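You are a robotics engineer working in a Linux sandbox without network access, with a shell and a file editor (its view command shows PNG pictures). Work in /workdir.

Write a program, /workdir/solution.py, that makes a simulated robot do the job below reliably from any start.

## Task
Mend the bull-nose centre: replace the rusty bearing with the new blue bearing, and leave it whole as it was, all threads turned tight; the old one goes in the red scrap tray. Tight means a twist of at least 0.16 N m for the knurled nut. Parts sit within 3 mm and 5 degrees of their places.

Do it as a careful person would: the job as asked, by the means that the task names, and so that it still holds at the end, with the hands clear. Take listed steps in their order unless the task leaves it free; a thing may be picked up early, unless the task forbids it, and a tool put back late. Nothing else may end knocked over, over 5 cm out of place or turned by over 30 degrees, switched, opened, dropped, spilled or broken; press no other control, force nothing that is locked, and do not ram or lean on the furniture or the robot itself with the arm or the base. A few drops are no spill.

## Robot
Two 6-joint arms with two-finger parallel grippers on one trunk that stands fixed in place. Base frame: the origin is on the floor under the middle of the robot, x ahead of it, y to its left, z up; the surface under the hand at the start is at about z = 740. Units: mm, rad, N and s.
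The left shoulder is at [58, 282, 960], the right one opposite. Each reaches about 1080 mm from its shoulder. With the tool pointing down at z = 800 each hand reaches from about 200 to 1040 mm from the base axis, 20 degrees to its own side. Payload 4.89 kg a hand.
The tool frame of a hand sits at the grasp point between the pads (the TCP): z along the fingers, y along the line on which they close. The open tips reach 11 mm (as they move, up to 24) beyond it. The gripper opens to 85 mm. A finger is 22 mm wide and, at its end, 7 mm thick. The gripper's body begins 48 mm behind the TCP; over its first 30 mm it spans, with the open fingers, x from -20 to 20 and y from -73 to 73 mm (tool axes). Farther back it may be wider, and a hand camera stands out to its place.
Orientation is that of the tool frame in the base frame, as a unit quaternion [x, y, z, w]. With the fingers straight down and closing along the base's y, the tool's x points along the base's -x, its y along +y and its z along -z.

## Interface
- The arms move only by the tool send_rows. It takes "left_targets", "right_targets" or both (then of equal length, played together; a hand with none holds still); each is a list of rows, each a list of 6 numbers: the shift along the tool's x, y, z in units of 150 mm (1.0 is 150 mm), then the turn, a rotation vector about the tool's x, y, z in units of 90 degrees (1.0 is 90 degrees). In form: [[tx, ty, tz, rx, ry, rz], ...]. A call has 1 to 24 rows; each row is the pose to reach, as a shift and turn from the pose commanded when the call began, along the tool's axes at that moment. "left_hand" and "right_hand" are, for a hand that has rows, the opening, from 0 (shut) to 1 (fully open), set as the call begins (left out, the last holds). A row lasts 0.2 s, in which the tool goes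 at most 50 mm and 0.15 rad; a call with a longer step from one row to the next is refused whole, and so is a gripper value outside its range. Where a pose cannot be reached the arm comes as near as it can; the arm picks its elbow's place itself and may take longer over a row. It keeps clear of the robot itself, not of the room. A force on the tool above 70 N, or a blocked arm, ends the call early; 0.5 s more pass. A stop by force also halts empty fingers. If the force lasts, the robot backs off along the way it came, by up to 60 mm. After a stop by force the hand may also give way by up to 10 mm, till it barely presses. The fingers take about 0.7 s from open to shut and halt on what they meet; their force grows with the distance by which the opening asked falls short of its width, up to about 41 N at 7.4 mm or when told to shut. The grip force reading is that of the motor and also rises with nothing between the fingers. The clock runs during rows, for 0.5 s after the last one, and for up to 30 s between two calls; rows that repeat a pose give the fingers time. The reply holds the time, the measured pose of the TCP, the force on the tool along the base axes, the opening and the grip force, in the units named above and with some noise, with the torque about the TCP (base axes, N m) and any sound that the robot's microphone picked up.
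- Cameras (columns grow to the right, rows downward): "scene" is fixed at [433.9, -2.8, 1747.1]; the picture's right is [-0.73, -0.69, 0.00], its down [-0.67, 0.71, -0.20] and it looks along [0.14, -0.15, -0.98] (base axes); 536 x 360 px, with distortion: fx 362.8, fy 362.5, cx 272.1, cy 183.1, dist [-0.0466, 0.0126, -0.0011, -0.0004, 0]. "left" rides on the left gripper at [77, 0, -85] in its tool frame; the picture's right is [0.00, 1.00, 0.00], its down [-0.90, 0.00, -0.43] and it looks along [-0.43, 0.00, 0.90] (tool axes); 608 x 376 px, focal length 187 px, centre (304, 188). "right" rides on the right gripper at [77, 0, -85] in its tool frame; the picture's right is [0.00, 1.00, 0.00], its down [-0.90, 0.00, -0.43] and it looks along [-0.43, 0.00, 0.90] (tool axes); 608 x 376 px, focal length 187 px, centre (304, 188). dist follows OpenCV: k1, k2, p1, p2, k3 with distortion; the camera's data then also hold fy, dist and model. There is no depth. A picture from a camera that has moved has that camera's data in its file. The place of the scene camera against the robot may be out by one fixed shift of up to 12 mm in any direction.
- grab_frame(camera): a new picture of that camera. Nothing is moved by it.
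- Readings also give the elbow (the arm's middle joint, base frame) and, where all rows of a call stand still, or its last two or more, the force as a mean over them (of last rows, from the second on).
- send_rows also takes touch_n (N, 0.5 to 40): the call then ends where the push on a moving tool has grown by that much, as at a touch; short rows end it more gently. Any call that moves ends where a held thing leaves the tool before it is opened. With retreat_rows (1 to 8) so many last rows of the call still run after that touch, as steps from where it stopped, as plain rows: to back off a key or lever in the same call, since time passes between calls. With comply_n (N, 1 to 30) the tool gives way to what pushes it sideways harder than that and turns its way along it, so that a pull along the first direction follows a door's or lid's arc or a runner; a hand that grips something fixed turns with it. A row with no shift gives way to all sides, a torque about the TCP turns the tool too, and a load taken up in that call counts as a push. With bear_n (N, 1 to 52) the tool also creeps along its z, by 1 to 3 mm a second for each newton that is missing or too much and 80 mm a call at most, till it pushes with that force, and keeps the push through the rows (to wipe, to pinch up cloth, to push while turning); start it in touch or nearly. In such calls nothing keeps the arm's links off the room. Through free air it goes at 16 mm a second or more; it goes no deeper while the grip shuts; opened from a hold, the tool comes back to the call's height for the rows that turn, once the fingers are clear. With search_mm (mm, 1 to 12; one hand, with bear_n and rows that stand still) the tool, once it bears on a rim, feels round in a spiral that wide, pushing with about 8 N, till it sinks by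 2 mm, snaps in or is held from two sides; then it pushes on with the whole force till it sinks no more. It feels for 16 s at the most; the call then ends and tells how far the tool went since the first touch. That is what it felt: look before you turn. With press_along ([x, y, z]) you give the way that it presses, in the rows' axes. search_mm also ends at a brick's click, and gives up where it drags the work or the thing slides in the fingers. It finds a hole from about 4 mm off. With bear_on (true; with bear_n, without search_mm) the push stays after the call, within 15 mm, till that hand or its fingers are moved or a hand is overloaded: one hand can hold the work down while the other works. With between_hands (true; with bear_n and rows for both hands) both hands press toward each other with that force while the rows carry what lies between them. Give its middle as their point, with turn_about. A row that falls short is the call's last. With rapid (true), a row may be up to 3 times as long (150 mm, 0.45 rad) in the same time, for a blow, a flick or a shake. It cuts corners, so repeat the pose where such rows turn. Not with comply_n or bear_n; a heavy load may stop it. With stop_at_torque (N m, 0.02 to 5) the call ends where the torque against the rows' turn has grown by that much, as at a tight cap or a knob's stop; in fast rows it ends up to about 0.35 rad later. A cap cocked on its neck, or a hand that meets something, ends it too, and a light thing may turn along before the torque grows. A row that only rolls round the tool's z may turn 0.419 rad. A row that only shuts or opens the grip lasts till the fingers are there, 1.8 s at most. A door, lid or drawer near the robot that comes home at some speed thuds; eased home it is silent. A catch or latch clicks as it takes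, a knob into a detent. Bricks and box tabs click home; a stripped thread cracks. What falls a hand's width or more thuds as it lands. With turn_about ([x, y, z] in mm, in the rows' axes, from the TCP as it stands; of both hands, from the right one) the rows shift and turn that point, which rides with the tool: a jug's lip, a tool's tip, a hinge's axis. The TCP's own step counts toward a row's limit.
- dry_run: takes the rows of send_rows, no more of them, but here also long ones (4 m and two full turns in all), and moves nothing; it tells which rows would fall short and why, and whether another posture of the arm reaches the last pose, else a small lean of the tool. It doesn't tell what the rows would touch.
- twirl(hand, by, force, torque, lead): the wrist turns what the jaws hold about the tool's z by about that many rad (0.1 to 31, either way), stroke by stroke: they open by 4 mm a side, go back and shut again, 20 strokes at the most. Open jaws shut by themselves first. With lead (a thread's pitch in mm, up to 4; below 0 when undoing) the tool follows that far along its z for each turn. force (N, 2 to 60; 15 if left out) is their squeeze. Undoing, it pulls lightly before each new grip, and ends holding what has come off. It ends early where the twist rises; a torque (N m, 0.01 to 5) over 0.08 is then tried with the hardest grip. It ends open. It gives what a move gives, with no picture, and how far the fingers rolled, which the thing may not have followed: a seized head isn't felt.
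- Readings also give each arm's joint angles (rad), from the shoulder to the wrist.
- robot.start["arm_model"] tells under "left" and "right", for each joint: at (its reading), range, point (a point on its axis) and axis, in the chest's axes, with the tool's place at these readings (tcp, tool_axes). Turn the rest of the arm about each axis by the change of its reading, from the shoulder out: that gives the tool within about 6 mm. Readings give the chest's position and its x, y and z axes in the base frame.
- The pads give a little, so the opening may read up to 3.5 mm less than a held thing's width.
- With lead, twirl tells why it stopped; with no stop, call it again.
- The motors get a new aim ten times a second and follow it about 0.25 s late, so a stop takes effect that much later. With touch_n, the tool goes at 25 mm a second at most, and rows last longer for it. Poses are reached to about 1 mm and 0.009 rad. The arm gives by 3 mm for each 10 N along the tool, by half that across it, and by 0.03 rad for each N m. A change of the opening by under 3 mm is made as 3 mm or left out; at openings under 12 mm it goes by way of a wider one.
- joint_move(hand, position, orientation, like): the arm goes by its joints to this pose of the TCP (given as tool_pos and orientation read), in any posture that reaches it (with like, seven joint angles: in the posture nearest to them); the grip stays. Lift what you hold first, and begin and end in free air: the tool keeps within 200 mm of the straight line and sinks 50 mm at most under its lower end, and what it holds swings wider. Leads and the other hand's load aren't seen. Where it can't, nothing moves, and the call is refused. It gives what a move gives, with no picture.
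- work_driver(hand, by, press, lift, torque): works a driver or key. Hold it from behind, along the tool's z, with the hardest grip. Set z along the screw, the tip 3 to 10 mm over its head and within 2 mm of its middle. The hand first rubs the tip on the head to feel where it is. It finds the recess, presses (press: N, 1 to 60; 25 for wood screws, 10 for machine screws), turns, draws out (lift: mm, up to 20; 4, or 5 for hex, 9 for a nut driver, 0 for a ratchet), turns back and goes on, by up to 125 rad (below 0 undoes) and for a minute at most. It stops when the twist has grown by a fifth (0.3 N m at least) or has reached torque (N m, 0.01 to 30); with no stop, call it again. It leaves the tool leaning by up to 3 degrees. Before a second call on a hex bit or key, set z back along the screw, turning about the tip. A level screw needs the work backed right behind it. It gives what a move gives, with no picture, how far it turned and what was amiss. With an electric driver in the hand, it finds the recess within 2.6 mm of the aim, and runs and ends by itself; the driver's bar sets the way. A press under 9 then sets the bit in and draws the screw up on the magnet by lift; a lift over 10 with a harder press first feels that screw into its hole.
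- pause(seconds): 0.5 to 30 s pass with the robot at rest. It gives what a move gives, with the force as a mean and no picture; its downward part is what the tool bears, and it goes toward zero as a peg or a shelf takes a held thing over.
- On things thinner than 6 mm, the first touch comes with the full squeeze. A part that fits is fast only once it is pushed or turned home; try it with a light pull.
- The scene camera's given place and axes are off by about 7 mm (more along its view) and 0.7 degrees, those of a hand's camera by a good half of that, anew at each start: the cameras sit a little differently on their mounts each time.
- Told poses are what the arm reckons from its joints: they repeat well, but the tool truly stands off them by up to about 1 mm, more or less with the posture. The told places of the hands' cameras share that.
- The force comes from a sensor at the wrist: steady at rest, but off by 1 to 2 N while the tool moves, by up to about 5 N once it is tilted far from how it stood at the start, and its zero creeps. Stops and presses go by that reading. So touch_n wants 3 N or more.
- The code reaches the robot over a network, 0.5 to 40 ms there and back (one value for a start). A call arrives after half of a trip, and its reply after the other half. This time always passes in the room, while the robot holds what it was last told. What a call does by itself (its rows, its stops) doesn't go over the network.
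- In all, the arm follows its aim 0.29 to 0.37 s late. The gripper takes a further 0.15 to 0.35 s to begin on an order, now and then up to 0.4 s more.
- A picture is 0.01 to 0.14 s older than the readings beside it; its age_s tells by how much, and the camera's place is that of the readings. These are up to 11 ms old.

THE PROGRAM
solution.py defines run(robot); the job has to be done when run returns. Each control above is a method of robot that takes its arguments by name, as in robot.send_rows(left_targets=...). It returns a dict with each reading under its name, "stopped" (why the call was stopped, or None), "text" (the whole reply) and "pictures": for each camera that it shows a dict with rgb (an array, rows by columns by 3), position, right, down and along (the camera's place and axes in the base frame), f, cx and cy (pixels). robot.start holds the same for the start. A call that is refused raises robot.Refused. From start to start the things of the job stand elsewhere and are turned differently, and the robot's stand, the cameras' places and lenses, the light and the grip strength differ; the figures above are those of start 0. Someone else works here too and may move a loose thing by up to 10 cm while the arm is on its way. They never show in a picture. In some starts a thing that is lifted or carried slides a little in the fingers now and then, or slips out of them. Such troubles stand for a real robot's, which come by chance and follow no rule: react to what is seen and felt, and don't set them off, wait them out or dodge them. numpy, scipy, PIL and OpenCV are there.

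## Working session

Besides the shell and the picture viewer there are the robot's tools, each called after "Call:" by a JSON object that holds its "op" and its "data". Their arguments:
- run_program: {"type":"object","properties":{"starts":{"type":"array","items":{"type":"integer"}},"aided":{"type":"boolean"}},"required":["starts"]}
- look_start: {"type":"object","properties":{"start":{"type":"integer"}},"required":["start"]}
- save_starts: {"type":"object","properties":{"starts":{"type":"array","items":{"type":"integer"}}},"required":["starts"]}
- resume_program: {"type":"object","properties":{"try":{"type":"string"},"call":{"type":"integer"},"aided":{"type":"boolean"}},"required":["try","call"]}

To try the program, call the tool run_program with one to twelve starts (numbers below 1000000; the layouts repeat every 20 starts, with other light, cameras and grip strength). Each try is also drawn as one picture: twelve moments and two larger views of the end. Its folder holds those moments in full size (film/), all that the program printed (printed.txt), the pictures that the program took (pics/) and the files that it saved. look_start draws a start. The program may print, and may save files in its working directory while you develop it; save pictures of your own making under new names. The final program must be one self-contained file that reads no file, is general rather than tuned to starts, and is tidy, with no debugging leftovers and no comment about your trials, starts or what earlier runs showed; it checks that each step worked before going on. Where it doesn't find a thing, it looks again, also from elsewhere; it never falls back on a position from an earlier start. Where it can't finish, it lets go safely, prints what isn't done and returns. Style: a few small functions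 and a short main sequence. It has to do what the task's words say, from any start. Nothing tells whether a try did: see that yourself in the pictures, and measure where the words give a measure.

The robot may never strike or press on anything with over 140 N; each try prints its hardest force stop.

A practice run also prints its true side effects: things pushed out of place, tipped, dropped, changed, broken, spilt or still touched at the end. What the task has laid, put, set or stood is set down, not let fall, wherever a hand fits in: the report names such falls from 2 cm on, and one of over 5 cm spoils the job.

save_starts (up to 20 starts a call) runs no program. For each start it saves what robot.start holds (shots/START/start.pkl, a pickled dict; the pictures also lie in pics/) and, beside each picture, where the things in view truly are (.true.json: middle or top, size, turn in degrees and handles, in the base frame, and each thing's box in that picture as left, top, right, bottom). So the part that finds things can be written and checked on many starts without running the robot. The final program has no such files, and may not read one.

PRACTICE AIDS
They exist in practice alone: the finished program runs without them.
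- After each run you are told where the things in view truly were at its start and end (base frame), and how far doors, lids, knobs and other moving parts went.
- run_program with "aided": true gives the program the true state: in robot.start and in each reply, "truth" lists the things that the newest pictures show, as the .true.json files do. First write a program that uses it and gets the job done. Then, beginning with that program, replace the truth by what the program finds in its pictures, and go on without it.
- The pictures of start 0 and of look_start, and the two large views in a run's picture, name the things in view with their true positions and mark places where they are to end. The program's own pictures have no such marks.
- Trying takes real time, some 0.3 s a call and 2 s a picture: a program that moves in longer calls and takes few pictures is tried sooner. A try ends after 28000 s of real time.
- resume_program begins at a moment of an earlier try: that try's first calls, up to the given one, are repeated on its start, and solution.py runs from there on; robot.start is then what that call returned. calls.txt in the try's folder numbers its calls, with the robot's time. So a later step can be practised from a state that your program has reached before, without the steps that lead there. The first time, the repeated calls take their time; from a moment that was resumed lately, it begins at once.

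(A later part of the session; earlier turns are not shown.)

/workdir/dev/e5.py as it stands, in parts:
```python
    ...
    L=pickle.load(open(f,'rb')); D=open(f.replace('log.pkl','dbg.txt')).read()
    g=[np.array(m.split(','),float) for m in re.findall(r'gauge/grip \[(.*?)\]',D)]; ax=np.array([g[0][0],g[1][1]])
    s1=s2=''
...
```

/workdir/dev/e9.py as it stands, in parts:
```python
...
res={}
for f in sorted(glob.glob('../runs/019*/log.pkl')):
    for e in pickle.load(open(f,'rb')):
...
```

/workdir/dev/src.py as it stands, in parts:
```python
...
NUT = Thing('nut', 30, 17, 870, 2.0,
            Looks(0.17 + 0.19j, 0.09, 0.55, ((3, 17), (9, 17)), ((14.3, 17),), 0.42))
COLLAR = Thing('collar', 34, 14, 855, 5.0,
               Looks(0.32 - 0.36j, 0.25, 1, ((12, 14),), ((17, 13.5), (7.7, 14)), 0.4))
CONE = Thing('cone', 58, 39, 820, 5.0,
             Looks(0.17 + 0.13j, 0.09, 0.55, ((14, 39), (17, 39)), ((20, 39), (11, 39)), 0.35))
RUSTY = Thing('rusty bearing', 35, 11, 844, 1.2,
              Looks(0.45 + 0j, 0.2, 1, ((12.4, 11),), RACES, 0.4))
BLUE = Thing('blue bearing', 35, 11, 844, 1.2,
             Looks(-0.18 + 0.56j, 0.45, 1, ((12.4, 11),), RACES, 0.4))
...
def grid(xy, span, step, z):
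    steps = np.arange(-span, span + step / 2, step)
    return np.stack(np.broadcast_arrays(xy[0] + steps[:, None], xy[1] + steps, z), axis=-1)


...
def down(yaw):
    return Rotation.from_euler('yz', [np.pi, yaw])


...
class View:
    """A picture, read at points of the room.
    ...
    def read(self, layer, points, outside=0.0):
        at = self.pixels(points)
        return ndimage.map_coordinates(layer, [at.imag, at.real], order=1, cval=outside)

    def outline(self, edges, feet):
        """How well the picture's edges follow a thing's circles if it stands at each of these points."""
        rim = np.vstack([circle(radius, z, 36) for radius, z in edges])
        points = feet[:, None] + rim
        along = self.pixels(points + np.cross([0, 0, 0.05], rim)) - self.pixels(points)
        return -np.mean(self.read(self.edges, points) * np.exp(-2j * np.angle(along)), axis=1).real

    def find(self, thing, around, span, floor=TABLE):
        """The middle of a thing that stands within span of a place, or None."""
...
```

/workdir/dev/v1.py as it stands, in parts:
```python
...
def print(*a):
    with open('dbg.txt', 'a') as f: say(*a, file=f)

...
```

```bash
cd /workdir && sed -n '/FIT cone/,/FIT collar/p' runs/020_start33/dbg.txt | cut -c1-170 | head -24;  sed -n '/FIT cone/,/FIT collar/p' runs/019_start22/dbg.txt | cut -c1-170 | head -22; sed -n '/^ 7[5-9] /,/^ 97 /p' runs/020_start33/dbg.txt | cut -c1-170
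```

```text
      FIT cone aim [742.3, 49.6] seat 845.2
198 t=440 r fit [742.6, 49.0, 924.9] F=[0.1, -0.1, -4.8] w=58.0   
199 t=442 r fit/feel [742.2, 49.7, 915.7] F=[-0.2, -0.9, -4.2] w=58.0   
200 t=443 r fit [742.4, 49.8, 912.9] F=[0.4, -0.3, -4.0] w=58.0   
201 t=448 r fit/feel [742.6, 49.0, 879.5] F=[-0.3, -0.2, -2.5] w=58.0   
202 t=450 r fit/feel [742.0, 49.6, 877.2] F=[-0.2, 0.5, -2.2] w=58.0 TOUCH  
203 t=456 r fit/feel_round [742.7, 50.1, 873.6] F=[-1.3, -0.9, -0.6] w=58.0   ['the right tool went since the first touch: [0.3, 0.8, -3.4]', 'stopped in row 3 (right han
204 t=457 r fit/feel [742.6, 49.8, 873.7] F=[0.8, -0.6, -1.4] w=58.0 TOUCH  
205 t=461 r fit/feel_round [741.7, 49.2, 873.7] F=[1.2, 0.0, -2.0] w=58.0   ['the right tool went since the first touch: [-0.6, -0.7, 0.0]', 'stopped in row 3 (right hand
206 t=462 r fit/feel [742.1, 49.4, 873.8] F=[0.4, 0.3, -2.5] w=58.0 TOUCH  
207 t=467 r fit/feel_round [742.6, 49.8, 873.7] F=[-0.6, -0.2, -1.4] w=58.0   ['the right tool went since the first touch: [0.4, 0.5, -0.1]', 'stopped in row 3 (right han
208 t=468 r fit/feel [742.4, 49.6, 873.8] F=[0.2, 0.2, -1.8] w=58.0 TOUCH  
209 t=474 r fit/feel_round [742.0, 49.1, 873.8] F=[1.4, 1.1, -1.2] w=58.0   ['the right tool went since the first touch: [-0.4, -0.6, 0.0]', 'stopped in row 3 (right hand
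210 t=475 r fit/feel [742.1, 49.4, 873.8] F=[0.3, 0.6, -1.6] w=58.0 TOUCH  
211 t=480 r fit/feel_round [742.7, 49.9, 873.8] F=[-0.1, -0.3, -1.4] w=58.0   ['the right tool went since the first touch: [0.6, 0.5, -0.1]', 'stopped in row 3 (right han
!!! Mishap the cone does not go over the shaft
212 t=485 r free_hands [743.2, 50.2, 924.4] F=[0.2, 0.3, -4.4] w=58.0   
213 t=486 r free_hands [743.1, 50.2, 925.1] F=[0.1, 0.2, -4.4] w=58.0   
      TRUTH centre cone [746.0, 51.0, 919.0] tilt 15
215 t=488 r free_hands/park/set_down [640.0, -42.2, 924.8] F=[0.0, -0.2, -4.4] w=58.0   
216 t=489 r free_hands/park/set_down [640.8, -41.9, 784.2] F=[0.2, -0.2, -4.3] w=58.0   
217 t=492 r free_hands/park/set_down/feel [641.0, -41.8, 772.1] F=[0.0, 0.0, -2.4] w=58.0 TOUCH  
218 t=494 r free_hands/park/set_down/release [641.0, -41.8, 772.1] F=[0.2, -0.2, 0.4] w=72.4   
219 t=495 r free_hands/park/set_down [640.7, -41.7, 828.8] F=[0.5, -0.3, -0.3] w=72.4   
      FIT cone aim [640.5, 50.8] seat 844.7
171 t=399 r fit [640.3, 50.7, 925.1] F=[0.0, -0.7, -5.0] w=58.0   
172 t=401 r fit/feel [640.5, 50.7, 914.8] F=[0.1, -0.3, -4.1] w=58.0   
173 t=402 r fit [640.6, 50.7, 912.7] F=[0.1, 0.0, -3.8] w=58.0   
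174 t=407 r fit/feel [640.8, 50.7, 878.9] F=[-0.6, -0.1, -4.4] w=58.0   
175 t=409 r fit/feel [641.1, 50.6, 877.6] F=[0.0, 0.1, -4.7] w=58.0 TOUCH  
176 t=410 r fit [641.0, 50.6, 878.1] F=[-0.1, -0.1, -4.6] w=58.0   
177 t=414 r fit/feel [642.1, 50.6, 857.9] F=[2.5, 0.7, -5.1] w=58.0 TOUCH  
178 t=415 r fit [642.0, 50.6, 858.3] F=[2.9, 0.8, -5.2] w=58.0   
179 t=417 r fit/feel [642.0, 50.5, 854.7] F=[3.1, 0.8, -5.3] w=58.0 TOUCH  
180 t=418 r fit [641.7, 50.5, 855.9] F=[2.7, 0.4, -5.5] w=58.0   
181 t=420 r fit/feel [641.6, 50.5, 844.8] F=[2.9, 0.2, -2.7] w=58.0 TOUCH  
182 t=422 r fit/release [640.6, 50.3, 845.1] F=[-0.7, 0.0, -0.1] w=72.5   
183 t=424 r fit/stack_top [640.4, 50.5, 950.3] F=[-0.2, -0.1, -0.6] w=72.5   
184 t=425 r fit/stack_top [638.5, 51.1, 950.3] F=[-0.4, 0.0, -0.3] w=20.1   
185 t=431 r fit/stack_top/feel [638.7, 51.3, 916.2] F=[0.1, -0.1, 0.0] w=20.1   
186 t=436 r fit/stack_top/feel [638.9, 50.9, 883.1] F=[-3.2, -1.1, 7.2] w=20.1 TOUCH  
187 t=437 r fit/stack_top [638.6, 50.9, 891.4] F=[-0.4, -0.1, -0.2] w=20.1   
188 t=438 r fit [639.2, 50.9, 925.0] F=[-0.1, 0.0, -0.5] w=20.1   
189 t=440 r fetch/pick_up/hover [538.6, 226.9, 924.8] F=[0.0, -0.5, 0.1] w=20.1   
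      TRUTH centre cone [640.0, 50.0, 839.0] tilt 0
      FIND 190 collar span 130: [542.2 226.4] 0.77
 75 t=214 r fetch/take_off/turn_nut [740.4, 49.5, 903.5] F=[-0.1, 0.2, -0.5] w=29.3   
 76 t=216 r fetch/take_off/turn_nut/feel [740.2, 49.4, 909.9] F=[-0.1, -0.1, -0.7] w=29.3   
 77 t=217 r fetch/take_off [740.4, 49.4, 924.8] F=[-0.2, -0.5, -0.9] w=29.3   
      TRUTH knurled nut [740.0, 50.0, 909.0] tilt 0
 79 t=219 r park/set_down [729.8, 79.3, 924.6] F=[0.2, -0.7, 0.4] w=0.0   ['heard: thud', 'stopped in row 6 (right hand): the held thing left the tool; the commanded pose
!!! Mishap the nut slipped out of the hand
 80 t=224 r fetch/pick_up/hover [696.0, 177.8, 924.8] F=[0.1, -0.4, 0.1] w=0.0   
      TRUTH knurled nut [726.0, 117.0, 748.0] tilt 0
      FIND 81 nut span 130: [725.5 115.6] 0.58
 82 t=225 r fetch/pick_up/hover [725.9, 115.3, 925.5] F=[-0.5, 0.1, -0.1] w=0.0   
      FIND 83 nut span 130: [725.6 115.9] 0.54
 84 t=228 r fetch/pick_up [725.6, 115.4, 925.2] F=[0.5, -0.1, 0.1] w=50.0   
 85 t=229 r fetch/pick_up [725.7, 115.7, 806.9] F=[-0.2, -0.1, 0.3] w=50.0   
      FIND 86 nut span 12: [726.5 116.7] 0.63
 87 t=231 r fetch/pick_up [726.0, 116.6, 806.9] F=[0.1, -0.6, 0.9] w=50.0   
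 88 t=234 r fetch/pick_up [726.6, 116.2, 768.2] F=[-1.0, -0.4, 5.2] w=50.0   
 89 t=236 r fetch/pick_up/grip [728.6, 115.9, 771.1] F=[1.6, -3.8, 10.2] w=29.3   
      GRIP nut foot [ 0.4  0.  31.1] yaw 1.05
 90 t=238 r fetch/pick_up [726.4, 116.4, 919.5] F=[0.0, -0.3, -0.6] w=29.3   
      TRUTH knurled nut [726.0, 116.0, 897.0] tilt 0
 92 t=241 r park/set_down [612.2, 93.2, 924.8] F=[0.0, -1.1, -0.6] w=29.3   
 93 t=242 r park/set_down [612.6, 93.7, 785.7] F=[0.0, -0.6, -0.2] w=29.3   
 94 t=246 r park/set_down/feel [612.6, 93.8, 771.3] F=[-0.6, -0.9, 0.2] w=29.3 TOUCH  
 95 t=247 r park/set_down/release [612.6, 93.8, 771.4] F=[-0.5, -0.7, 0.2] w=43.5   
 96 t=248 r park/set_down [612.0, 93.7, 806.5] F=[0.0, -0.6, 0.1] w=43.5   
      TRUTH knurled nut [612.0, 94.0, 748.0] tilt 0
      FIND 97 nut span 12: [611.5  93.7] 0.60
 98 t=250 r park/set_down [611.9, 93.7, 925.6] F=[-0.3, -0.2, 0.1] w=43.5   
 99 t=251 r fetch/stack_top [611.8, 93.7, 949.5] F=[0.4, 0.1, 0.2] w=43.5   
100 t=253 r fetch/stack_top [739.1, 49.4, 950.1] F=[0.0, -0.1, 0.3] w=20.3   
101 t=258 r fetch/stack_top/feel [739.5, 49.6, 915.4] F=[-0.6, -0.3, 0.1] w=20.3   
102 t=262 r fetch/stack_top/feel [739.5, 49.2, 893.0] F=[-0.1, -0.3, 1.2] w=20.3 TOUCH  
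103 t=263 r fetch/stack_top [739.3, 49.2, 901.4] F=[-0.1, 0.0, 0.4] w=20.3   
104 t=265 r fetch/take_off [739.3, 49.2, 901.5] F=[-0.1, 0.2, 0.2] w=50.4   
105 t=266 r fetch/take_off [739.2, 49.1, 882.6] F=[-0.3, -0.3, 0.7] w=50.4   
106 t=268 r fetch/take_off/grip [739.1, 49.3, 882.8] F=[-0.1, -0.5, 0.7] w=34.0   
      GRIP collar foot [-0.9  0.  28.4] yaw 0.00
107 t=270 r fetch/take_off [738.9, 49.4, 924.8] F=[-0.1, -0.5, 0.0] w=34.0   
      TRUTH brass clamp collar [740.0, 50.0, 904.0] tilt 0
      TRUTH rusty bearing [740.0, 50.0, 849.0] tilt 0
109 t=272 r park/set_down [663.9, 161.7, 925.1] F=[-0.1, -0.9, 0.2] w=34.0   
110 t=274 r park/set_down [664.2, 161.9, 788.1] F=[-0.1, -0.7, 0.4] w=34.0   
111 t=278 r park/set_down/feel [664.2, 162.1, 767.9] F=[-0.2, -0.6, 1.2] w=34.0 TOUCH  
112 t=279 r park/set_down/release [664.2, 162.1, 767.9] F=[-0.2, -0.4, 0.7] w=48.1   
113 t=280 r park/set_down [664.3, 162.0, 804.0] F=[-0.2, -0.4, -0.2] w=48.1   
      TRUTH brass clamp collar [665.0, 163.0, 747.0] tilt 0
      FIND 114 collar span 12: [665.2 161.6] 0.66
115 t=282 r park/set_down [663.6, 161.2, 925.1] F=[-0.2, -0.3, -0.5] w=48.1   
116 t=283 r fetch/stack_top [664.3, 161.3, 949.8] F=[0.0, -0.3, 0.3] w=48.1   
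117 t=285 r fetch/stack_top [739.8, 49.0, 950.2] F=[-0.1, 0.6, 0.8] w=19.9   
118 t=290 r fetch/stack_top/feel [739.9, 49.4, 915.8] F=[0.5, -0.4, 0.5] w=19.9   
119 t=296 r fetch/stack_top/feel [739.6, 49.1, 882.7] F=[-0.1, -0.4, 1.6] w=19.9 TOUCH  
120 t=297 r fetch/stack_top [739.6, 49.1, 890.4] F=[-0.6, -0.9, -0.1] w=19.9   
121 t=299 r fetch/take_off [739.6, 49.2, 890.3] F=[-0.9, -0.8, 0.0] w=73.9   
122 t=301 r fetch/take_off [739.2, 49.0, 844.1] F=[0.4, -0.3, 1.0] w=73.9   
123 t=302 r fetch/take_off/grip [739.2, 49.3, 844.3] F=[0.4, -0.2, 0.9] w=58.0   
      GRIP cone foot [-0.8  0.  24.6] yaw 0.00
124 t=306 r fetch/take_off [739.9, 48.9, 924.6] F=[-0.2, -0.2, -4.5] w=58.0   
      TRUTH thrust bearing [740.0, 50.0, 824.0] tilt 0
      TRUTH centre cone [740.0, 50.0, 920.0] tilt 0
126 t=307 r park [609.8, 24.7, 945.3] F=[0.8, -0.6, -4.2] w=58.0   
      TRUTH centre cone [610.0, 25.0, 941.0] tilt 0
128 t=309 r park/set_down [559.9, 33.9, 924.9] F=[0.6, -0.1, -3.8] w=58.0   
129 t=310 r park/set_down [560.0, 33.5, 784.1] F=[0.0, -0.2, -4.0] w=58.0   
130 t=314 r park/set_down/feel [560.3, 33.5, 764.4] F=[-0.2, 0.1, -2.6] w=58.0 TOUCH  
131 t=316 r park/set_down/release [560.3, 33.5, 764.4] F=[-0.5, 0.2, -0.1] w=72.4   
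132 t=318 r park/set_down [560.2, 33.6, 829.1] F=[-0.1, 0.0, 0.1] w=72.4   
      TRUTH centre cone [561.0, 34.0, 759.0] tilt 0
      FIND 133 cone span 12: [561.1  33.7] 0.55
134 t=319 r park/set_down [559.7, 34.1, 924.5] F=[0.6, 0.0, 0.0] w=72.4   
135 t=320 r fetch/stack_top [559.6, 34.0, 950.0] F=[0.2, -0.1, 0.4] w=72.4   
136 t=322 r fetch/stack_top [739.2, 49.5, 950.4] F=[-0.6, -0.4, 0.1] w=20.3   
137 t=327 r fetch/stack_top/feel [739.5, 49.7, 916.4] F=[-0.2, 0.6, 0.5] w=20.3   
138 t=333 r fetch/stack_top/feel [739.6, 49.8, 882.0] F=[-0.3, -0.1, 0.9] w=20.3   
139 t=334 r fetch/stack_top/feel [739.5, 50.1, 878.6] F=[-0.4, -0.1, 1.3] w=20.3 TOUCH  
140 t=335 r fetch/stack_top [739.4, 50.1, 887.2] F=[0.1, 0.0, 0.4] w=20.3   
141 t=337 r fetch/take_off [739.7, 50.2, 886.1] F=[0.1, -0.2, 0.3] w=51.1   
142 t=338 r fetch/take_off [739.5, 50.1, 868.5] F=[0.1, -0.5, 1.0] w=51.1   
143 t=341 r fetch/take_off/grip [739.5, 49.8, 868.6] F=[-0.1, -0.5, 1.1] w=34.8   
      GRIP rusty bearing foot [-0.5 -0.  24.4] yaw 0.00
144 t=343 r fetch/take_off [739.6, 50.0, 924.9] F=[0.4, -0.3, 0.4] w=34.8   
145 t=345 r scrap/hover [683.6, -189.4, 925.1] F=[-0.1, 0.1, 0.3] w=34.8   
      TRUTH spacer sleeve [740.0, 50.0, 837.0] tilt 0
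      TRUTH rusty bearing [684.0, -189.0, 906.0] tilt 0
      FIND 146 scrap tray span 130: [ 685. -181.] 
147 t=347 r scrap/set_down [685.0, -181.2, 924.6] F=[-0.1, -0.7, -0.2] w=34.8   
148 t=348 r scrap/set_down [684.7, -180.8, 784.1] F=[-0.1, 0.2, -0.4] w=34.8   
149 t=351 r scrap/set_down/feel [684.9, -181.0, 768.6] F=[0.1, -0.6, 0.7] w=34.8 TOUCH  
150 t=353 r scrap/set_down/release [684.9, -181.0, 768.6] F=[0.1, -0.5, 0.6] w=48.8   
151 t=354 r scrap/set_down [684.9, -181.2, 800.9] F=[0.5, -0.4, -0.5] w=48.8   
      TRUTH rusty bearing [685.0, -181.0, 749.0] tilt 0
      FIND 152 rusty bearing span 12: [ 687.5 -181.6] 0.57
153 t=356 r scrap/set_down [684.6, -181.0, 924.7] F=[0.0, -0.7, 0.3] w=48.8   
154 t=358 r fetch/pick_up/hover [595.1, -47.8, 925.5] F=[0.2, -0.5, 0.3] w=48.8   
      FIND 155 blue bearing span 130: [597.  -45.1] 0.71
156 t=359 r fetch/pick_up [597.0, -45.5, 925.5] F=[0.0, -0.5, 0.6] w=54.7   
157 t=361 r fetch/pick_up [597.5, -45.2, 801.3] F=[0.2, -0.6, 0.8] w=54.7   
      FIND 158 blue bearing span 12: [597.3 -44.1] 0.69
159 t=362 r fetch/pick_up [597.9, -44.3, 800.5] F=[-0.1, -0.4, 0.6] w=54.7   
160 t=365 r fetch/pick_up [597.6, -44.5, 764.5] F=[0.0, -0.7, 1.0] w=54.7   
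161 t=366 r fetch/pick_up/grip [597.6, -44.5, 764.5] F=[-0.1, -0.7, 0.8] w=33.6   
      GRIP blue bearing foot [ 0.3  0.  24.5] yaw 0.00
162 t=369 r fetch/pick_up [597.5, -44.7, 925.3] F=[0.1, -0.7, -0.9] w=33.6   
      FIT blue bearing aim [738.1, 49.6] seat 868.5
163 t=370 r fit [737.7, 49.2, 925.1] F=[-0.3, -0.8, 0.1] w=0.0   ['heard: thud', 'stopped in row 6 (right hand): the held thing left the tool; the commanded pose is now t
!!! Mishap the blue bearing slipped out of the hand
164 t=372 r fetch/pick_up/hover [597.1, -45.0, 924.9] F=[0.2, 0.3, 0.3] w=0.0   
      TRUTH blue bearing [620.0, -15.0, 745.0] tilt 180
      FIND 165 blue bearing span 130: [619.9 -15.8] 0.70
166 t=374 r fetch/pick_up/hover [619.8, -15.3, 924.7] F=[-0.1, -0.3, 0.6] w=0.0   
      FIND 167 blue bearing span 130: [619.8 -16.1] 0.71
168 t=376 r fetch/pick_up [619.8, -15.9, 924.9] F=[0.0, -0.3, 0.4] w=54.7   
169 t=378 r fetch/pick_up [619.8, -16.4, 801.8] F=[-0.1, -0.4, 0.4] w=54.7   
      FIND 170 blue bearing span 12: [620.  -14.7] 0.70
171 t=379 r fetch/pick_up [619.7, -14.0, 801.4] F=[0.3, -0.7, 0.4] w=54.7   
172 t=382 r fetch/pick_up [619.9, -14.5, 764.0] F=[0.1, -0.1, 0.8] w=54.7   
173 t=384 r fetch/pick_up/grip [619.9, -14.4, 764.2] F=[-0.2, 0.0, 1.2] w=34.8   
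      GRIP blue bearing foot [-0.1 -0.  24.2] yaw 0.00
174 t=386 r fetch/pick_up [619.5, -14.3, 924.3] F=[-0.3, -0.1, 0.0] w=34.8   
      FIT blue bearing aim [737.7, 49.6] seat 868.2
175 t=388 r fit [737.1, 49.4, 925.2] F=[-0.2, -0.4, 0.1] w=34.8   
176 t=390 r fit/feel [736.9, 49.5, 915.6] F=[-0.1, -0.1, -0.2] w=34.8   
177 t=391 r fit [738.3, 50.2, 913.5] F=[-0.3, -0.2, 0.2] w=34.8   
178 t=395 r fit/feel [739.7, 49.6, 887.7] F=[1.7, 0.3, -1.0] w=34.8 TOUCH  
179 t=402 r fit/feel_round [740.2, 49.6, 868.4] F=[-1.3, -0.6, 0.4] w=34.8   ['the right tool went since the first touch: [0.7, -0.1, 0.1]', 'stopped in row 3 (right hand
180 t=404 r fit/feel [739.8, 49.7, 868.4] F=[0.3, -0.2, 0.9] w=34.8 TOUCH  
181 t=405 r fit/release [740.9, 49.2, 868.1] F=[-0.5, -0.3, 0.2] w=48.8   
182 t=407 r fit/stack_top [740.3, 49.4, 950.2] F=[0.0, 0.1, 0.0] w=48.8   
183 t=408 r fit/stack_top [740.3, 49.4, 950.1] F=[0.0, 0.1, -0.4] w=19.6   
184 t=414 r fit/stack_top/feel [740.7, 49.9, 916.1] F=[0.1, -0.3, 0.5] w=19.6   
185 t=419 r fit/stack_top/feel [740.4, 49.7, 881.7] F=[-0.2, -0.2, 0.0] w=19.6   
186 t=421 r fit/stack_top/feel [740.5, 50.0, 878.7] F=[-0.1, -0.7, 1.4] w=19.6 TOUCH  
187 t=422 r fit/stack_top [740.4, 49.8, 886.9] F=[-0.2, -0.3, 0.2] w=19.6   
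188 t=423 r fit [740.4, 49.8, 924.9] F=[0.4, -0.2, 0.0] w=19.6   
189 t=425 r fetch/pick_up/hover [560.3, 33.0, 924.5] F=[0.3, 0.1, 0.1] w=19.6   
      TRUTH blue bearing [740.0, 50.0, 849.0] tilt 180
      FIND 190 cone span 130: [560.7  32.8] 0.73
191 t=426 r fetch/pick_up [561.0, 32.6, 924.4] F=[0.3, -0.3, 0.2] w=78.5   
192 t=428 r fetch/pick_up [560.3, 32.2, 828.5] F=[0.4, -0.4, 0.7] w=78.5   
      FIND 193 cone span 12: [560.9  33.5] 0.57
194 t=429 r fetch/pick_up [561.7, 33.2, 828.9] F=[0.0, -0.3, 0.5] w=78.5   
195 t=434 r fetch/pick_up [561.1, 33.2, 765.0] F=[0.2, -0.1, 0.5] w=78.5   
196 t=435 r fetch/pick_up/grip [561.0, 33.3, 765.2] F=[0.5, -0.9, 0.9] w=58.0   
      GRIP cone foot [ 0.1  0.  25.2] yaw 0.00
197 t=438 r fetch/pick_up [561.1, 32.9, 924.4] F=[0.5, -0.2, -4.7] w=58.0   
      FIT cone aim [742.3, 49.6] seat 845.2
198 t=440 r fit [742.6, 49.0, 924.9] F=[0.1, -0.1, -4.8] w=58.0   
199 t=442 r fit/feel [742.2, 49.7, 915.7] F=[-0.2, -0.9, -4.2] w=58.0   
200 t=443 r fit [742.4, 49.8, 912.9] F=[0.4, -0.3, -4.0] w=58.0   
201 t=448 r fit/feel [742.6, 49.0, 879.5] F=[-0.3, -0.2, -2.5] w=58.0   
202 t=450 r fit/feel [742.0, 49.6, 877.2] F=[-0.2, 0.5, -2.2] w=58.0 TOUCH  
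203 t=456 r fit/feel_round [742.7, 50.1, 873.6] F=[-1.3, -0.9, -0.6] w=58.0   ['the right tool went since the first touch: [0.3, 0.8, -3.4]', 'stopped in row 3 (right han
204 t=457 r fit/feel [742.6, 49.8, 873.7] F=[0.8, -0.6, -1.4] w=58.0 TOUCH  
205 t=461 r fit/feel_round [741.7, 49.2, 873.7] F=[1.2, 0.0, -2.0] w=58.0   ['the right tool went since the first touch: [-0.6, -0.7, 0.0]', 'stopped in row 3 (right hand
206 t=462 r fit/feel [742.1, 49.4, 873.8] F=[0.4, 0.3, -2.5] w=58.0 TOUCH  
207 t=467 r fit/feel_round [742.6, 49.8, 873.7] F=[-0.6, -0.2, -1.4] w=58.0   ['the right tool went since the first touch: [0.4, 0.5, -0.1]', 'stopped in row 3 (right han
208 t=468 r fit/feel [742.4, 49.6, 873.8] F=[0.2, 0.2, -1.8] w=58.0 TOUCH  
209 t=474 r fit/feel_round [742.0, 49.1, 873.8] F=[1.4, 1.1, -1.2] w=58.0   ['the right tool went since the first touch: [-0.4, -0.6, 0.0]', 'stopped in row 3 (right hand
210 t=475 r fit/feel [742.1, 49.4, 873.8] F=[0.3, 0.6, -1.6] w=58.0 TOUCH  
211 t=480 r fit/feel_round [742.7, 49.9, 873.8] F=[-0.1, -0.3, -1.4] w=58.0   ['the right tool went since the first touch: [0.6, 0.5, -0.1]', 'stopped in row 3 (right han
!!! Mishap the cone does not go over the shaft
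212 t=485 r free_hands [743.2, 50.2, 924.4] F=[0.2, 0.3, -4.4] w=58.0   
213 t=486 r free_hands [743.1, 50.2, 925.1] F=[0.1, 0.2, -4.4] w=58.0   
      TRUTH centre cone [746.0, 51.0, 919.0] tilt 15
215 t=488 r free_hands/park/set_down [640.0, -42.2, 924.8] F=[0.0, -0.2, -4.4] w=58.0   
216 t=489 r free_hands/park/set_down [640.8, -41.9, 784.2] F=[0.2, -0.2, -4.3] w=58.0   
217 t=492 r free_hands/park/set_down/feel [641.0, -41.8, 772.1] F=[0.0, 0.0, -2.4] w=58.0 TOUCH  
218 t=494 r free_hands/park/set_down/release [641.0, -41.8, 772.1] F=[0.2, -0.2, 0.4] w=72.4   
219 t=495 r free_hands/park/set_down [640.7, -41.7, 828.8] F=[0.5, -0.3, -0.3] w=72.4   
      TRUTH centre cone [641.0, -41.0, 759.0] tilt 0
      FIND 220 cone span 12: [641.4 -41.7] 0.55
221 t=497 r free_hands/park/set_down [640.4, -42.1, 925.1] F=[0.1, 0.1, -0.3] w=72.4   
222 t=498 r fetch/pick_up/hover [639.2, -42.9, 925.2] F=[0.1, 0.2, 0.0] w=72.4   
      FIND 223 cone span 130: [641.  -42.7] 0.72
224 t=500 r fetch/pick_up [640.0, -43.2, 925.0] F=[-0.5, 0.3, 0.1] w=78.5   
225 t=501 r fetch/pick_up [640.3, -43.0, 828.6] F=[0.5, -0.1, 0.9] w=78.5   
      FIND 226 cone span 12: [641.5 -41.8] 0.55
227 t=503 r fetch/pick_up [640.6, -42.3, 828.9] F=[0.5, -0.1, 0.8] w=78.5   
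228 t=507 r fetch/pick_up [640.4, -41.8, 764.2] F=[-0.3, 0.2, 0.6] w=78.5   
229 t=509 r fetch/pick_up/grip [640.3, -41.7, 764.3] F=[-0.2, -0.8, 1.0] w=58.0   
      GRIP cone foot [-1.2 -0.  24.3] yaw 0.00
230 t=512 r fetch/pick_up [640.4, -42.3, 924.9] F=[0.1, -0.8, -4.7] w=58.0   
      FIT cone aim [736.6, 49.6] seat 844.3
231 t=513 r fit [735.8, 48.8, 925.2] F=[-0.5, 0.1, -3.7] w=58.0   
232 t=516 r fit/feel [736.1, 49.3, 915.5] F=[0.3, -0.2, -3.8] w=58.0   
233 t=517 r fit [736.5, 49.6, 913.3] F=[0.4, -0.1, -3.9] w=58.0   
234 t=522 r fit/feel [736.8, 49.9, 879.4] F=[0.4, -0.4, -4.2] w=58.0   
235 t=523 r fit/feel [736.6, 49.2, 878.4] F=[0.0, -0.1, -3.9] w=58.0 TOUCH  
236 t=530 r fit/feel_round [737.5, 49.8, 873.0] F=[0.1, -1.1, -1.1] w=58.0   ['the right tool went since the first touch: [0.1, 0.6, -3.3]', 'stopped in row 3 (right hand
237 t=532 r fit/feel [737.7, 49.5, 873.0] F=[-0.1, -0.8, -1.8] w=58.0 TOUCH  
238 t=537 r fit/feel_round [737.1, 49.2, 872.9] F=[0.9, 0.7, -2.2] w=58.0   ['the right tool went since the first touch: [-0.5, -0.7, -0.1]', 'stopped in row 3 (right han
239 t=538 r fit/feel [737.1, 49.5, 873.0] F=[0.7, 0.1, -1.5] w=58.0 TOUCH  
240 t=544 r fit/feel_round [736.9, 49.3, 872.9] F=[0.6, 0.5, -2.3] w=58.0   ['the right tool went since the first touch: [-0.2, -0.2, -0.1]', 'stopped in row 3 (right han
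241 t=546 r fit/feel [737.2, 49.4, 873.0] F=[0.5, 0.5, -1.8] w=58.0 TOUCH  
242 t=552 r fit/feel_round [736.9, 49.2, 872.9] F=[1.1, 1.1, -2.0] w=58.0   ['the right tool went since the first touch: [-0.3, -0.4, -0.1]', 'stopped in row 3 (right han
243 t=553 r fit/feel [737.1, 49.5, 873.0] F=[1.0, 0.3, -1.5] w=58.0 TOUCH  
244 t=558 r fit/feel_round [737.6, 50.0, 873.0] F=[-1.1, -0.8, -1.3] w=58.0   ['the right tool went since the first touch: [0.5, 0.7, 0.0]', 'stopped in row 3 (right hand
!!! Mishap the cone does not go over the shaft
245 t=563 r free_hands [738.2, 50.0, 924.4] F=[0.2, -0.1, -4.1] w=58.0   
246 t=564 r free_hands [738.3, 50.0, 924.9] F=[0.0, -0.1, -4.2] w=58.0   
      TRUTH centre cone [735.0, 51.0, 918.0] tilt 18
248 t=566 r free_hands/park/set_down [640.2, -42.5, 924.6] F=[0.5, -0.1, -3.9] w=58.0   
249 t=567 r free_hands/park/set_down [640.4, -42.0, 784.9] F=[0.7, -0.2, -3.8] w=58.0   
250 t=570 r free_hands/park/set_down/feel [640.5, -42.1, 772.9] F=[0.2, -0.4, -4.3] w=58.0 TOUCH  
251 t=572 r free_hands/park/set_down/release [640.4, -42.1, 773.2] F=[0.2, -0.4, 0.2] w=72.4   
252 t=573 r free_hands/park/set_down [640.2, -42.1, 829.4] F=[0.3, -0.2, 0.1] w=72.4   
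      TRUTH centre cone [640.0, -41.0, 759.0] tilt 0
      FIND 253 cone span 12: [639.8 -41.4] 0.55
254 t=575 r free_hands/park/set_down [640.0, -42.0, 925.0] F=[0.7, -0.6, -0.3] w=72.4   
255 t=576 r fetch/pick_up/hover [640.1, -42.7, 925.0] F=[0.4, -0.5, -0.2] w=72.4   
      FIND 256 cone span 130: [639.6 -41.9] 0.71
257 t=577 r fetch/pick_up [639.2, -41.8, 924.9] F=[0.0, -0.5, -0.3] w=78.5   
258 t=579 r fetch/pick_up [639.3, -41.5, 829.1] F=[0.4, -0.5, -0.1] w=78.5   
      FIND 259 cone span 12: [639.8 -40.9] 0.55
260 t=580 r fetch/pick_up [639.9, -40.7, 829.1] F=[0.0, -0.6, 0.0] w=78.5   
261 t=584 r fetch/pick_up [639.7, -40.7, 764.7] F=[0.4, 0.0, 0.2] w=78.5   
262 t=586 r fetch/pick_up/grip [639.8, -40.9, 764.1] F=[0.4, -0.4, 0.1] w=58.0   
      GRIP cone foot [-0.   0.  24.1] yaw 0.00
263 t=588 r fetch/pick_up [639.4, -41.4, 925.6] F=[-0.2, -0.8, -4.6] w=57.2   
      FIT cone aim [742.2, 49.6] seat 844.1
264 t=590 r fit [741.5, 49.4, 924.7] F=[-0.3, -0.8, -3.9] w=57.2   
265 t=592 r fit/feel [742.3, 49.5, 915.1] F=[-0.2, 0.1, -4.1] w=57.2   
266 t=594 r fit [741.5, 49.7, 913.0] F=[0.3, -0.5, -3.6] w=57.2   
267 t=599 r fit/feel [741.8, 49.8, 879.2] F=[-0.4, -0.3, -3.0] w=57.2   
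268 t=601 r fit/feel [740.8, 49.5, 869.4] F=[-0.7, -0.6, -3.8] w=57.2 TOUCH  
269 t=606 r fit/feel_round [740.2, 49.3, 845.4] F=[-0.1, -0.7, -1.5] w=57.2   ['the right tool went since the first touch: [-0.7, -0.1, -21.5]', 'stopped in row 3 (right 
270 t=607 r fit/feel [740.5, 49.4, 845.3] F=[-0.7, -0.7, -1.4] w=57.2 TOUCH  
271 t=609 r fit/release [740.5, 49.4, 845.3] F=[-0.1, -0.3, 0.6] w=72.0   
272 t=610 r fit/stack_top [740.2, 49.5, 950.4] F=[0.1, 0.1, 0.0] w=72.0   
273 t=612 r fit/stack_top [739.7, 49.8, 950.2] F=[0.0, -0.3, 0.0] w=19.9   
274 t=617 r fit/stack_top/feel [739.9, 50.1, 915.7] F=[-0.1, -0.5, 0.4] w=19.9   
275 t=623 r fit/stack_top/feel [739.8, 49.8, 882.7] F=[-0.2, -0.4, 2.5] w=19.9   
276 t=624 r fit/stack_top/feel [739.6, 49.7, 882.7] F=[-0.3, -0.3, 1.6] w=19.9 TOUCH  
277 t=625 r fit/stack_top [739.4, 49.8, 890.6] F=[0.4, -0.3, -0.2] w=19.9   
278 t=626 r fit [739.9, 49.7, 924.8] F=[0.2, -0.2, 0.0] w=19.9   
279 t=628 r fetch/pick_up/hover [663.8, 161.8, 925.1] F=[-0.1, -0.1, -0.1] w=19.9   
      TRUTH centre cone [740.0, 50.0, 839.0] tilt 0
      FIND 280 collar span 130: [664.6 161.1] 0.75
281 t=629 r fetch/pick_up [665.1, 161.6, 925.2] F=[-0.1, -0.1, -0.1] w=54.0   
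282 t=631 r fetch/pick_up [665.0, 161.2, 803.8] F=[0.0, -0.3, 0.7] w=54.0   
      TRUTH brass clamp collar [734.0, 152.0, 747.0] tilt 0
      FIND 283 collar span 12: None 
!!! Mishap the collar is no longer there
284 t=633 r free_hands [664.8, 161.1, 925.3] F=[0.4, 0.1, 0.0] w=54.0   
285 t=634 r fetch/pick_up/hover [664.9, 161.1, 925.1] F=[0.2, 0.1, 0.0] w=54.0   
      TRUTH brass clamp collar [764.0, 147.0, 747.0] tilt 0
      FIND 286 collar span 130: [764.4 144.6] 0.62
!!! Mishap the collar is not where it was
287 t=635 r fetch/clear_way_for/rest [664.9, 161.3, 934.3] F=[-0.1, -0.4, 0.4] w=54.0   
288 t=639 r fetch/clear_way_for/rest [429.1, -399.6, 1130.4] F=[0.2, -0.1, 0.2] w=54.0   
289 t=643 l fetch/pick_up/hover [764.5, 144.2, 925.0] F=[-0.9, 0.2, -0.3] w=85.1   
      FIND 290 collar span 130: [763.5 148.6] 0.70
291 t=646 l fetch/pick_up [763.8, 148.4, 925.4] F=[-0.6, 0.6, 0.1] w=54.3   
292 t=647 l fetch/pick_up [763.0, 148.6, 804.0] F=[-0.9, 0.5, 0.0] w=54.3   
      FIND 293 collar span 12: [765.4 149.9] 0.61
294 t=648 l fetch/pick_up [765.4, 149.1, 804.1] F=[-0.8, 0.2, 0.1] w=54.3   
295 t=651 l fetch/pick_up [765.5, 148.9, 768.5] F=[-0.9, 0.6, 0.2] w=54.3   
296 t=653 l fetch/pick_up/grip [765.5, 148.8, 768.3] F=[-0.6, 0.6, 0.1] w=33.2   
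      GRIP collar foot [ 1.1  0.  28.3] yaw -1.22
297 t=655 l fetch/pick_up [764.8, 149.2, 924.6] F=[-1.3, 0.5, -0.7] w=33.2   
      TRUTH brass clamp collar [765.0, 148.0, 904.0] tilt 0
299 t=658 l free_hands/park/set_down [611.5, 5.0, 924.6] F=[-0.8, 1.0, -0.7] w=33.2   
300 t=660 l free_hands/park/set_down [611.9, 4.8, 788.2] F=[-0.4, 0.3, -0.7] w=33.2   
301 t=664 l free_hands/park/set_down/feel [612.0, 5.0, 768.3] F=[-0.5, 0.8, 0.1] w=33.2 TOUCH  
302 t=666 l free_hands/park/set_down/release [611.9, 5.0, 768.3] F=[-0.7, 0.8, 0.0] w=47.1   
303 t=667 l free_hands/park/set_down [611.8, 5.0, 804.0] F=[-0.2, 0.6, -0.4] w=47.1   
      TRUTH brass clamp collar [614.0, 5.0, 747.0] tilt 0
      FIND 304 collar span 12: [611.1   7.2] 0.63
305 t=669 l free_hands/park/set_down [611.7, 5.1, 924.6] F=[-0.6, 0.7, -0.6] w=47.1   
306 t=670 l fetch/clear_way_for/rest [611.5, 5.0, 935.3] F=[-0.4, 0.2, -0.2] w=47.1   
307 t=673 l fetch/clear_way_for/rest [429.5, 399.8, 1129.5] F=[-0.7, 0.6, -0.2] w=47.1   
308 t=677 r fetch/pick_up/hover [610.9, 5.7, 924.5] F=[0.7, -0.7, 0.3] w=54.0   
      FIND 309 collar span 130: [613.7   4. ] 0.74
310 t=678 r fetch/pick_up [612.6, 4.7, 924.6] F=[0.4, -0.7, 0.0] w=54.0   
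311 t=680 r fetch/pick_up [613.5, 4.0, 803.9] F=[0.4, 0.0, 0.4] w=54.0   
      FIND 312 collar span 12: [613.7   4.6] 0.65
313 t=681 r fetch/pick_up [613.6, 4.1, 804.1] F=[0.4, 0.0, 0.4] w=54.0   
314 t=683 r fetch/pick_up [613.3, 5.0, 767.8] F=[0.4, -0.2, 0.0] w=54.0   
315 t=685 r fetch/pick_up/grip [613.3, 5.0, 767.9] F=[0.5, -0.2, 0.3] w=33.2   
      GRIP collar foot [-0.4 -0.  27.9] yaw 0.00
316 t=688 r fetch/pick_up [613.3, 4.9, 926.0] F=[0.2, -0.1, -0.6] w=33.2   
      FIT collar aim [737.4, 49.6] seat 882.9
317 t=689 r fit [736.3, 50.1, 924.1] F=[-0.2, -0.8, -0.2] w=33.2   
318 t=692 r fit/feel [736.3, 49.8, 915.8] F=[0.4, -0.1, 0.1] w=33.2   
319 t=693 r fit [737.3, 49.7, 913.4] F=[0.3, -0.5, 0.4] w=33.2   
320 t=697 r fit/feel [739.2, 49.5, 891.9] F=[3.5, -0.3, -1.7] w=33.2 TOUCH  
321 t=715 r fit/feel_round [739.4, 49.3, 882.4] F=[12.9, 8.4, 4.5] w=32.9   ['the right tool went since the first touch: [0.0, -0.3, -0.3]']
322 t=716 r fit/feel [739.6, 49.4, 882.4] F=[1.8, 0.1, 1.5] w=32.9 TOUCH  
323 t=718 r fit/release [739.6, 49.5, 882.4] F=[0.7, -0.6, 0.4] w=47.1   
324 t=719 r fit/stack_top [739.3, 48.8, 950.5] F=[0.1, -0.1, 0.2] w=47.1   
325 t=720 r fit/stack_top [739.3, 48.9, 950.4] F=[-0.4, -0.5, 0.5] w=19.9   
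326 t=725 r fit/stack_top/feel [739.8, 49.5, 916.1] F=[0.3, 0.2, 0.4] w=19.9   
327 t=730 r fit/stack_top/feel [740.1, 49.8, 893.0] F=[0.9, -0.3, 1.6] w=19.9 TOUCH  
328 t=731 r fit/stack_top [739.8, 49.6, 901.2] F=[-0.1, -0.1, -0.3] w=19.9   
329 t=732 r fit [739.8, 49.7, 924.5] F=[0.0, -0.2, -0.2] w=19.9   
330 t=734 r fetch/pick_up/hover [611.9, 92.7, 925.5] F=[0.3, 0.2, 1.0] w=19.9   
      TRUTH brass clamp collar [740.0, 50.0, 862.0] tilt 0
      FIND 331 nut span 130: [612.   93.1] 0.58
332 t=736 r fetch/pick_up [611.8, 92.8, 925.1] F=[0.2, -0.2, 0.6] w=50.0   
333 t=737 r fetch/pick_up [612.1, 93.0, 807.0] F=[0.9, -0.1, 0.9] w=50.0   
      FIND 334 nut span 12: [611.4  93.4] 0.60
335 t=738 r fetch/pick_up [611.2, 93.4, 807.2] F=[0.7, -0.1, 1.0] w=50.0   
336 t=741 r fetch/pick_up [611.1, 93.7, 765.6] F=[0.1, -0.3, 0.1] w=50.0   
337 t=743 r fetch/pick_up/grip [611.0, 93.7, 765.6] F=[-0.1, -0.1, 0.2] w=29.3   
      GRIP nut foot [-0.4 -0.  25.6] yaw 0.00
338 t=745 r fetch/pick_up [610.7, 93.1, 925.3] F=[0.3, 0.2, -0.9] w=29.3   
      FIT nut aim [737.4, 49.6] seat 903.6
339 t=747 r fit [737.4, 49.1, 924.8] F=[-0.4, -0.3, -0.4] w=29.3   
340 t=749 r fit/feel [737.5, 49.1, 914.9] F=[0.6, -0.4, -0.4] w=29.3   
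341 t=750 r fit [737.4, 50.0, 912.6] F=[0.3, -0.3, -0.2] w=29.3   
342 t=752 r fit/feel [737.0, 49.7, 904.8] F=[0.5, -0.5, -0.1] w=29.3 TOUCH  
343 t=756 r fit/screw_down/turn_nut [741.1, 52.2, 903.0] F=[12.7, 9.4, 5.2] w=28.9   
344 t=758 r fit/screw_down/turn_nut/feel [741.1, 52.1, 903.0] F=[0.4, 0.4, -1.7] w=28.9 TOUCH  
345 t=760 r fit/screw_down/release [741.1, 52.1, 903.0] F=[-0.3, 0.0, 0.7] w=43.1   
346 t=761 r fit/screw_down [739.5, 49.4, 903.0] F=[0.7, -0.4, 0.1] w=43.1   
347 t=826 r fit/screw_down [739.6, 49.5, 899.1] F=[0.1, -0.3, 0.8] w=44.1   ['fingers rolled: 15.882', 'strokes: 6']
348 t=900 r fit/screw_down [739.7, 49.9, 896.7] F=[0.7, -0.1, 0.4] w=44.1   ['fingers rolled: 13.858', 'strokes: 7', 'stopped: the twist at the wrist rose to the torque a
349 t=901 r fit/stack_top [739.8, 49.9, 950.7] F=[0.0, -0.4, 0.1] w=44.1   
350 t=902 r fit/stack_top [739.7, 49.9, 950.6] F=[0.2, 0.0, 0.6] w=19.9   
351 t=908 r fit/stack_top/feel [740.6, 49.7, 916.6] F=[-0.1, 0.1, 0.1] w=19.9   
352 t=910 r fit/stack_top/feel [740.4, 49.8, 910.7] F=[0.8, 0.0, 0.9] w=19.9 TOUCH  
353 t=911 r fit/stack_top [740.2, 49.9, 918.7] F=[0.4, 0.1, 0.2] w=19.9   
354 t=912 r fit [740.1, 49.7, 924.6] F=[0.7, -0.2, -0.2] w=19.9   
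355 t=913 r withdraw/rest [740.0, 49.8, 934.9] F=[0.5, 0.3, 0.2] w=19.9   
356 t=917 r withdraw/rest [429.0, -399.8, 1130.8] F=[0.5, 0.1, 0.9] w=19.9   
357 t=918 l withdraw/rest [429.7, 400.1, 1130.2] F=[0.3, 0.9, 0.1] w=47.1   
358 t=919 l withdraw/rest [429.7, 400.1, 1130.2] F=[-0.1, 0.8, -0.1] w=47.1   
```

```bash
cd /workdir/dev && cat > e8.py <<'E'
import pickle,sys,glob,re
from src import *
from scipy.optimize import minimize
np.set_printoptions(precision=1,suppress=True,linewidth=220,sign=' ')
P={p.name:p for p in (NUT,COLLAR,CONE,RUSTY,BLUE)}
def fits(v,p,xy,floor):
    s=v.find(p,xy,15,floor); E=np.array(p.looks.edges,float)
    if s is None: return np.full((3,3),np.nan)
    out=[[*s,1]]
    for mode in (0,1):
        best=(-1,)
        for k in np.arange(0.93,1.071,0.01):
            e=E*[k,1] if mode==0 else E+[(k-1)*15,0]
            feet=grid(s,1.6,0.1,floor).reshape(-1,3); sc=v.outline(e,feet)
            if sc.max()>best[0]: best=(sc.max(),*feet[sc.argmax(),:2],k)
        out.append(best[1:])
    return np.array(out)
A=[]
for f in sorted(glob.glob('../runs/019*/log.pkl')):
    L={e['n']:e for e in pickle.load(open(f,'rb'))}; D=open(f.replace('log.pkl','dbg.txt')).read()
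    g=[np.array(m.split(','),float) for m in re.findall(r'gauge/grip \[(.*?)\]',D)]; ax=np.array([g[0][0],g[1][1]])
    res={}
    def err(e,p,xy,floor):
        R=Rotation.from_quat(e['quat']); v=View(e['pic'],e['pos']+R.apply([77,0,-85]))
        return np.array([[*R.inv().apply([*(s[:2]-xy),0])[:2],s[2]] for s in fits(v,p,xy,floor)])
    st=[err(e,NUT,ax,870) for e in L.values() if 'see_nut' in e['tag']]
    for l in D.split('\n'):
        m=re.match(r'\s*GRIP (.*) foot \[(.*)\] yaw',l)
        if m: part=P[m[1]]; foot=np.array(m[2].split(),float)
        m=re.match(r'\s*(\d+) t=\d+ \w (\S+) \[(.*?)\]',l)
        if m and m[2].endswith('set_down/release'): exp=np.array(m[3].split(','),float)[:2]+down(0).apply(foot)[:2]
        m=re.match(r'\s*FIND (\d+) ',l)
        if m and L[int(m[1])]['tag'].endswith('set_down/look') and part.name not in res: res[part.name]=err(L[int(m[1])],part,exp,744 if part is RUSTY else 740)
    ref=np.mean(st,axis=0); r=np.array([res[k] for k in ('nut','collar','cone','rusty bearing')]); A.append(r-ref)
    print(f[8:19],'scale',ref[1,2].round(2),r[:,1,2].round(2).tolist(),'x plain',(r-ref)[:,0,0],'scaled',(r-ref)[:,1,0],'stack sd',np.std(st,axis=0)[:,0].round(2).tolist())
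A=np.array(A); np.set_printoptions(precision=2)
for m in range(3): print(m,'mean',np.nanmean(A[:,:,m,0],0),'sd',np.nanstd(A[:,:,m,0],0),'y',np.nanmean(A[:,:,m,1],0),np.nanstd(A[:,:,m,1],0))
E
python e8.py
```

```text
019_start21 scale 1.01 [1.02, 1.01, 1.01, 1.03] x plain [-0.3  0.2 -0.2  0. ] scaled [ 0.   0.3 -0.1 -0.1] stack sd [0.64, 0.55, 0.55]
019_start22 scale 0.96 [0.98, 0.96, 0.96, 0.97] x plain [-0.1 -0.  -1.  -0. ] scaled [-0.1  0.2 -0.1  0.3] stack sd [0.48, 0.38, 0.38]
019_start24 scale 0.96 [0.97, 0.96, 0.96, 0.95] x plain [ 0.7  0.1 -1.   1.2] scaled [ 1.  -0.  -0.2  1.4] stack sd [0.4, 0.52, 0.52]
019_start25 scale 1.05 [1.05, 1.04, 1.05, 1.07] x plain [-0.3  0.5  0.5  0.7] scaled [ 0.4 -0.4 -0.5 -0.4] stack sd [0.26, 0.51, 0.51]
019_start26 scale 1.04 [1.05, 1.03, 1.04, 1.06] x plain [ 0.7 -0.3 -0.3 -0.1] scaled [ 0.4 -0.4 -0.5 -0.8] stack sd [0.95, 0.79, 0.83]
019_start27 scale 1.03 [1.05, 1.03, 1.04, 1.06] x plain [ 1.5  0.5  0.3  0.3] scaled [ 0.8 -0.6 -0.7 -1. ] stack sd [0.27, 0.73, 0.73]
019_start28 scale 0.97 [0.98, 0.97, 0.97, 0.98] x plain [-0.1 -0.3 -1.2 -0.5] scaled [ 0.2 -0.3 -0.8 -0.4] stack sd [0.38, 0.45, 0.45]
019_start29 scale 0.96 [0.97, 0.96, 0.97, 0.99] x plain [ 0.8  0.2 -1.  -0.3] scaled [ 0.9 -0.1 -0.3 -0.4] stack sd [0.59, 0.65, 0.65]
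019_start30 scale 1.01 [1.02, 1.01, 1.01, 1.02] x plain [ 0.3 -0.8 -0.5 -0.2] scaled [ 0.1 -0.9 -0.5 -0.3] stack sd [0.62, 0.62, 0.57]
019_start31 scale 0.96 [0.98, 0.97, 0.96, 0.98] x plain [ 0.3 -0.5 -1.1 -0.3] scaled [ 0.7 -0.3 -0.   0.1] stack sd [0.25, 0.88, 0.82]
0 mean [ 0.34 -0.05 -0.56  0.07] sd [ 0.53  0.41  0.58  0.51] y [ 0.15  0.18  0.25  0.35] [ 0.38  0.35  0.44  0.46]
1 mean [ 0.43 -0.27 -0.39 -0.18] sd [ 0.35  0.35  0.26  0.63] y [ 0.09  0.18  0.46  0.42] [ 0.23  0.27  0.35  0.34]
2 mean [ 0.42 -0.24 -0.36 -0.18] sd [ 0.36  0.32  0.22  0.59] y [ 0.09  0.18  0.45  0.43] [ 0.25  0.29  0.34  0.35]
```

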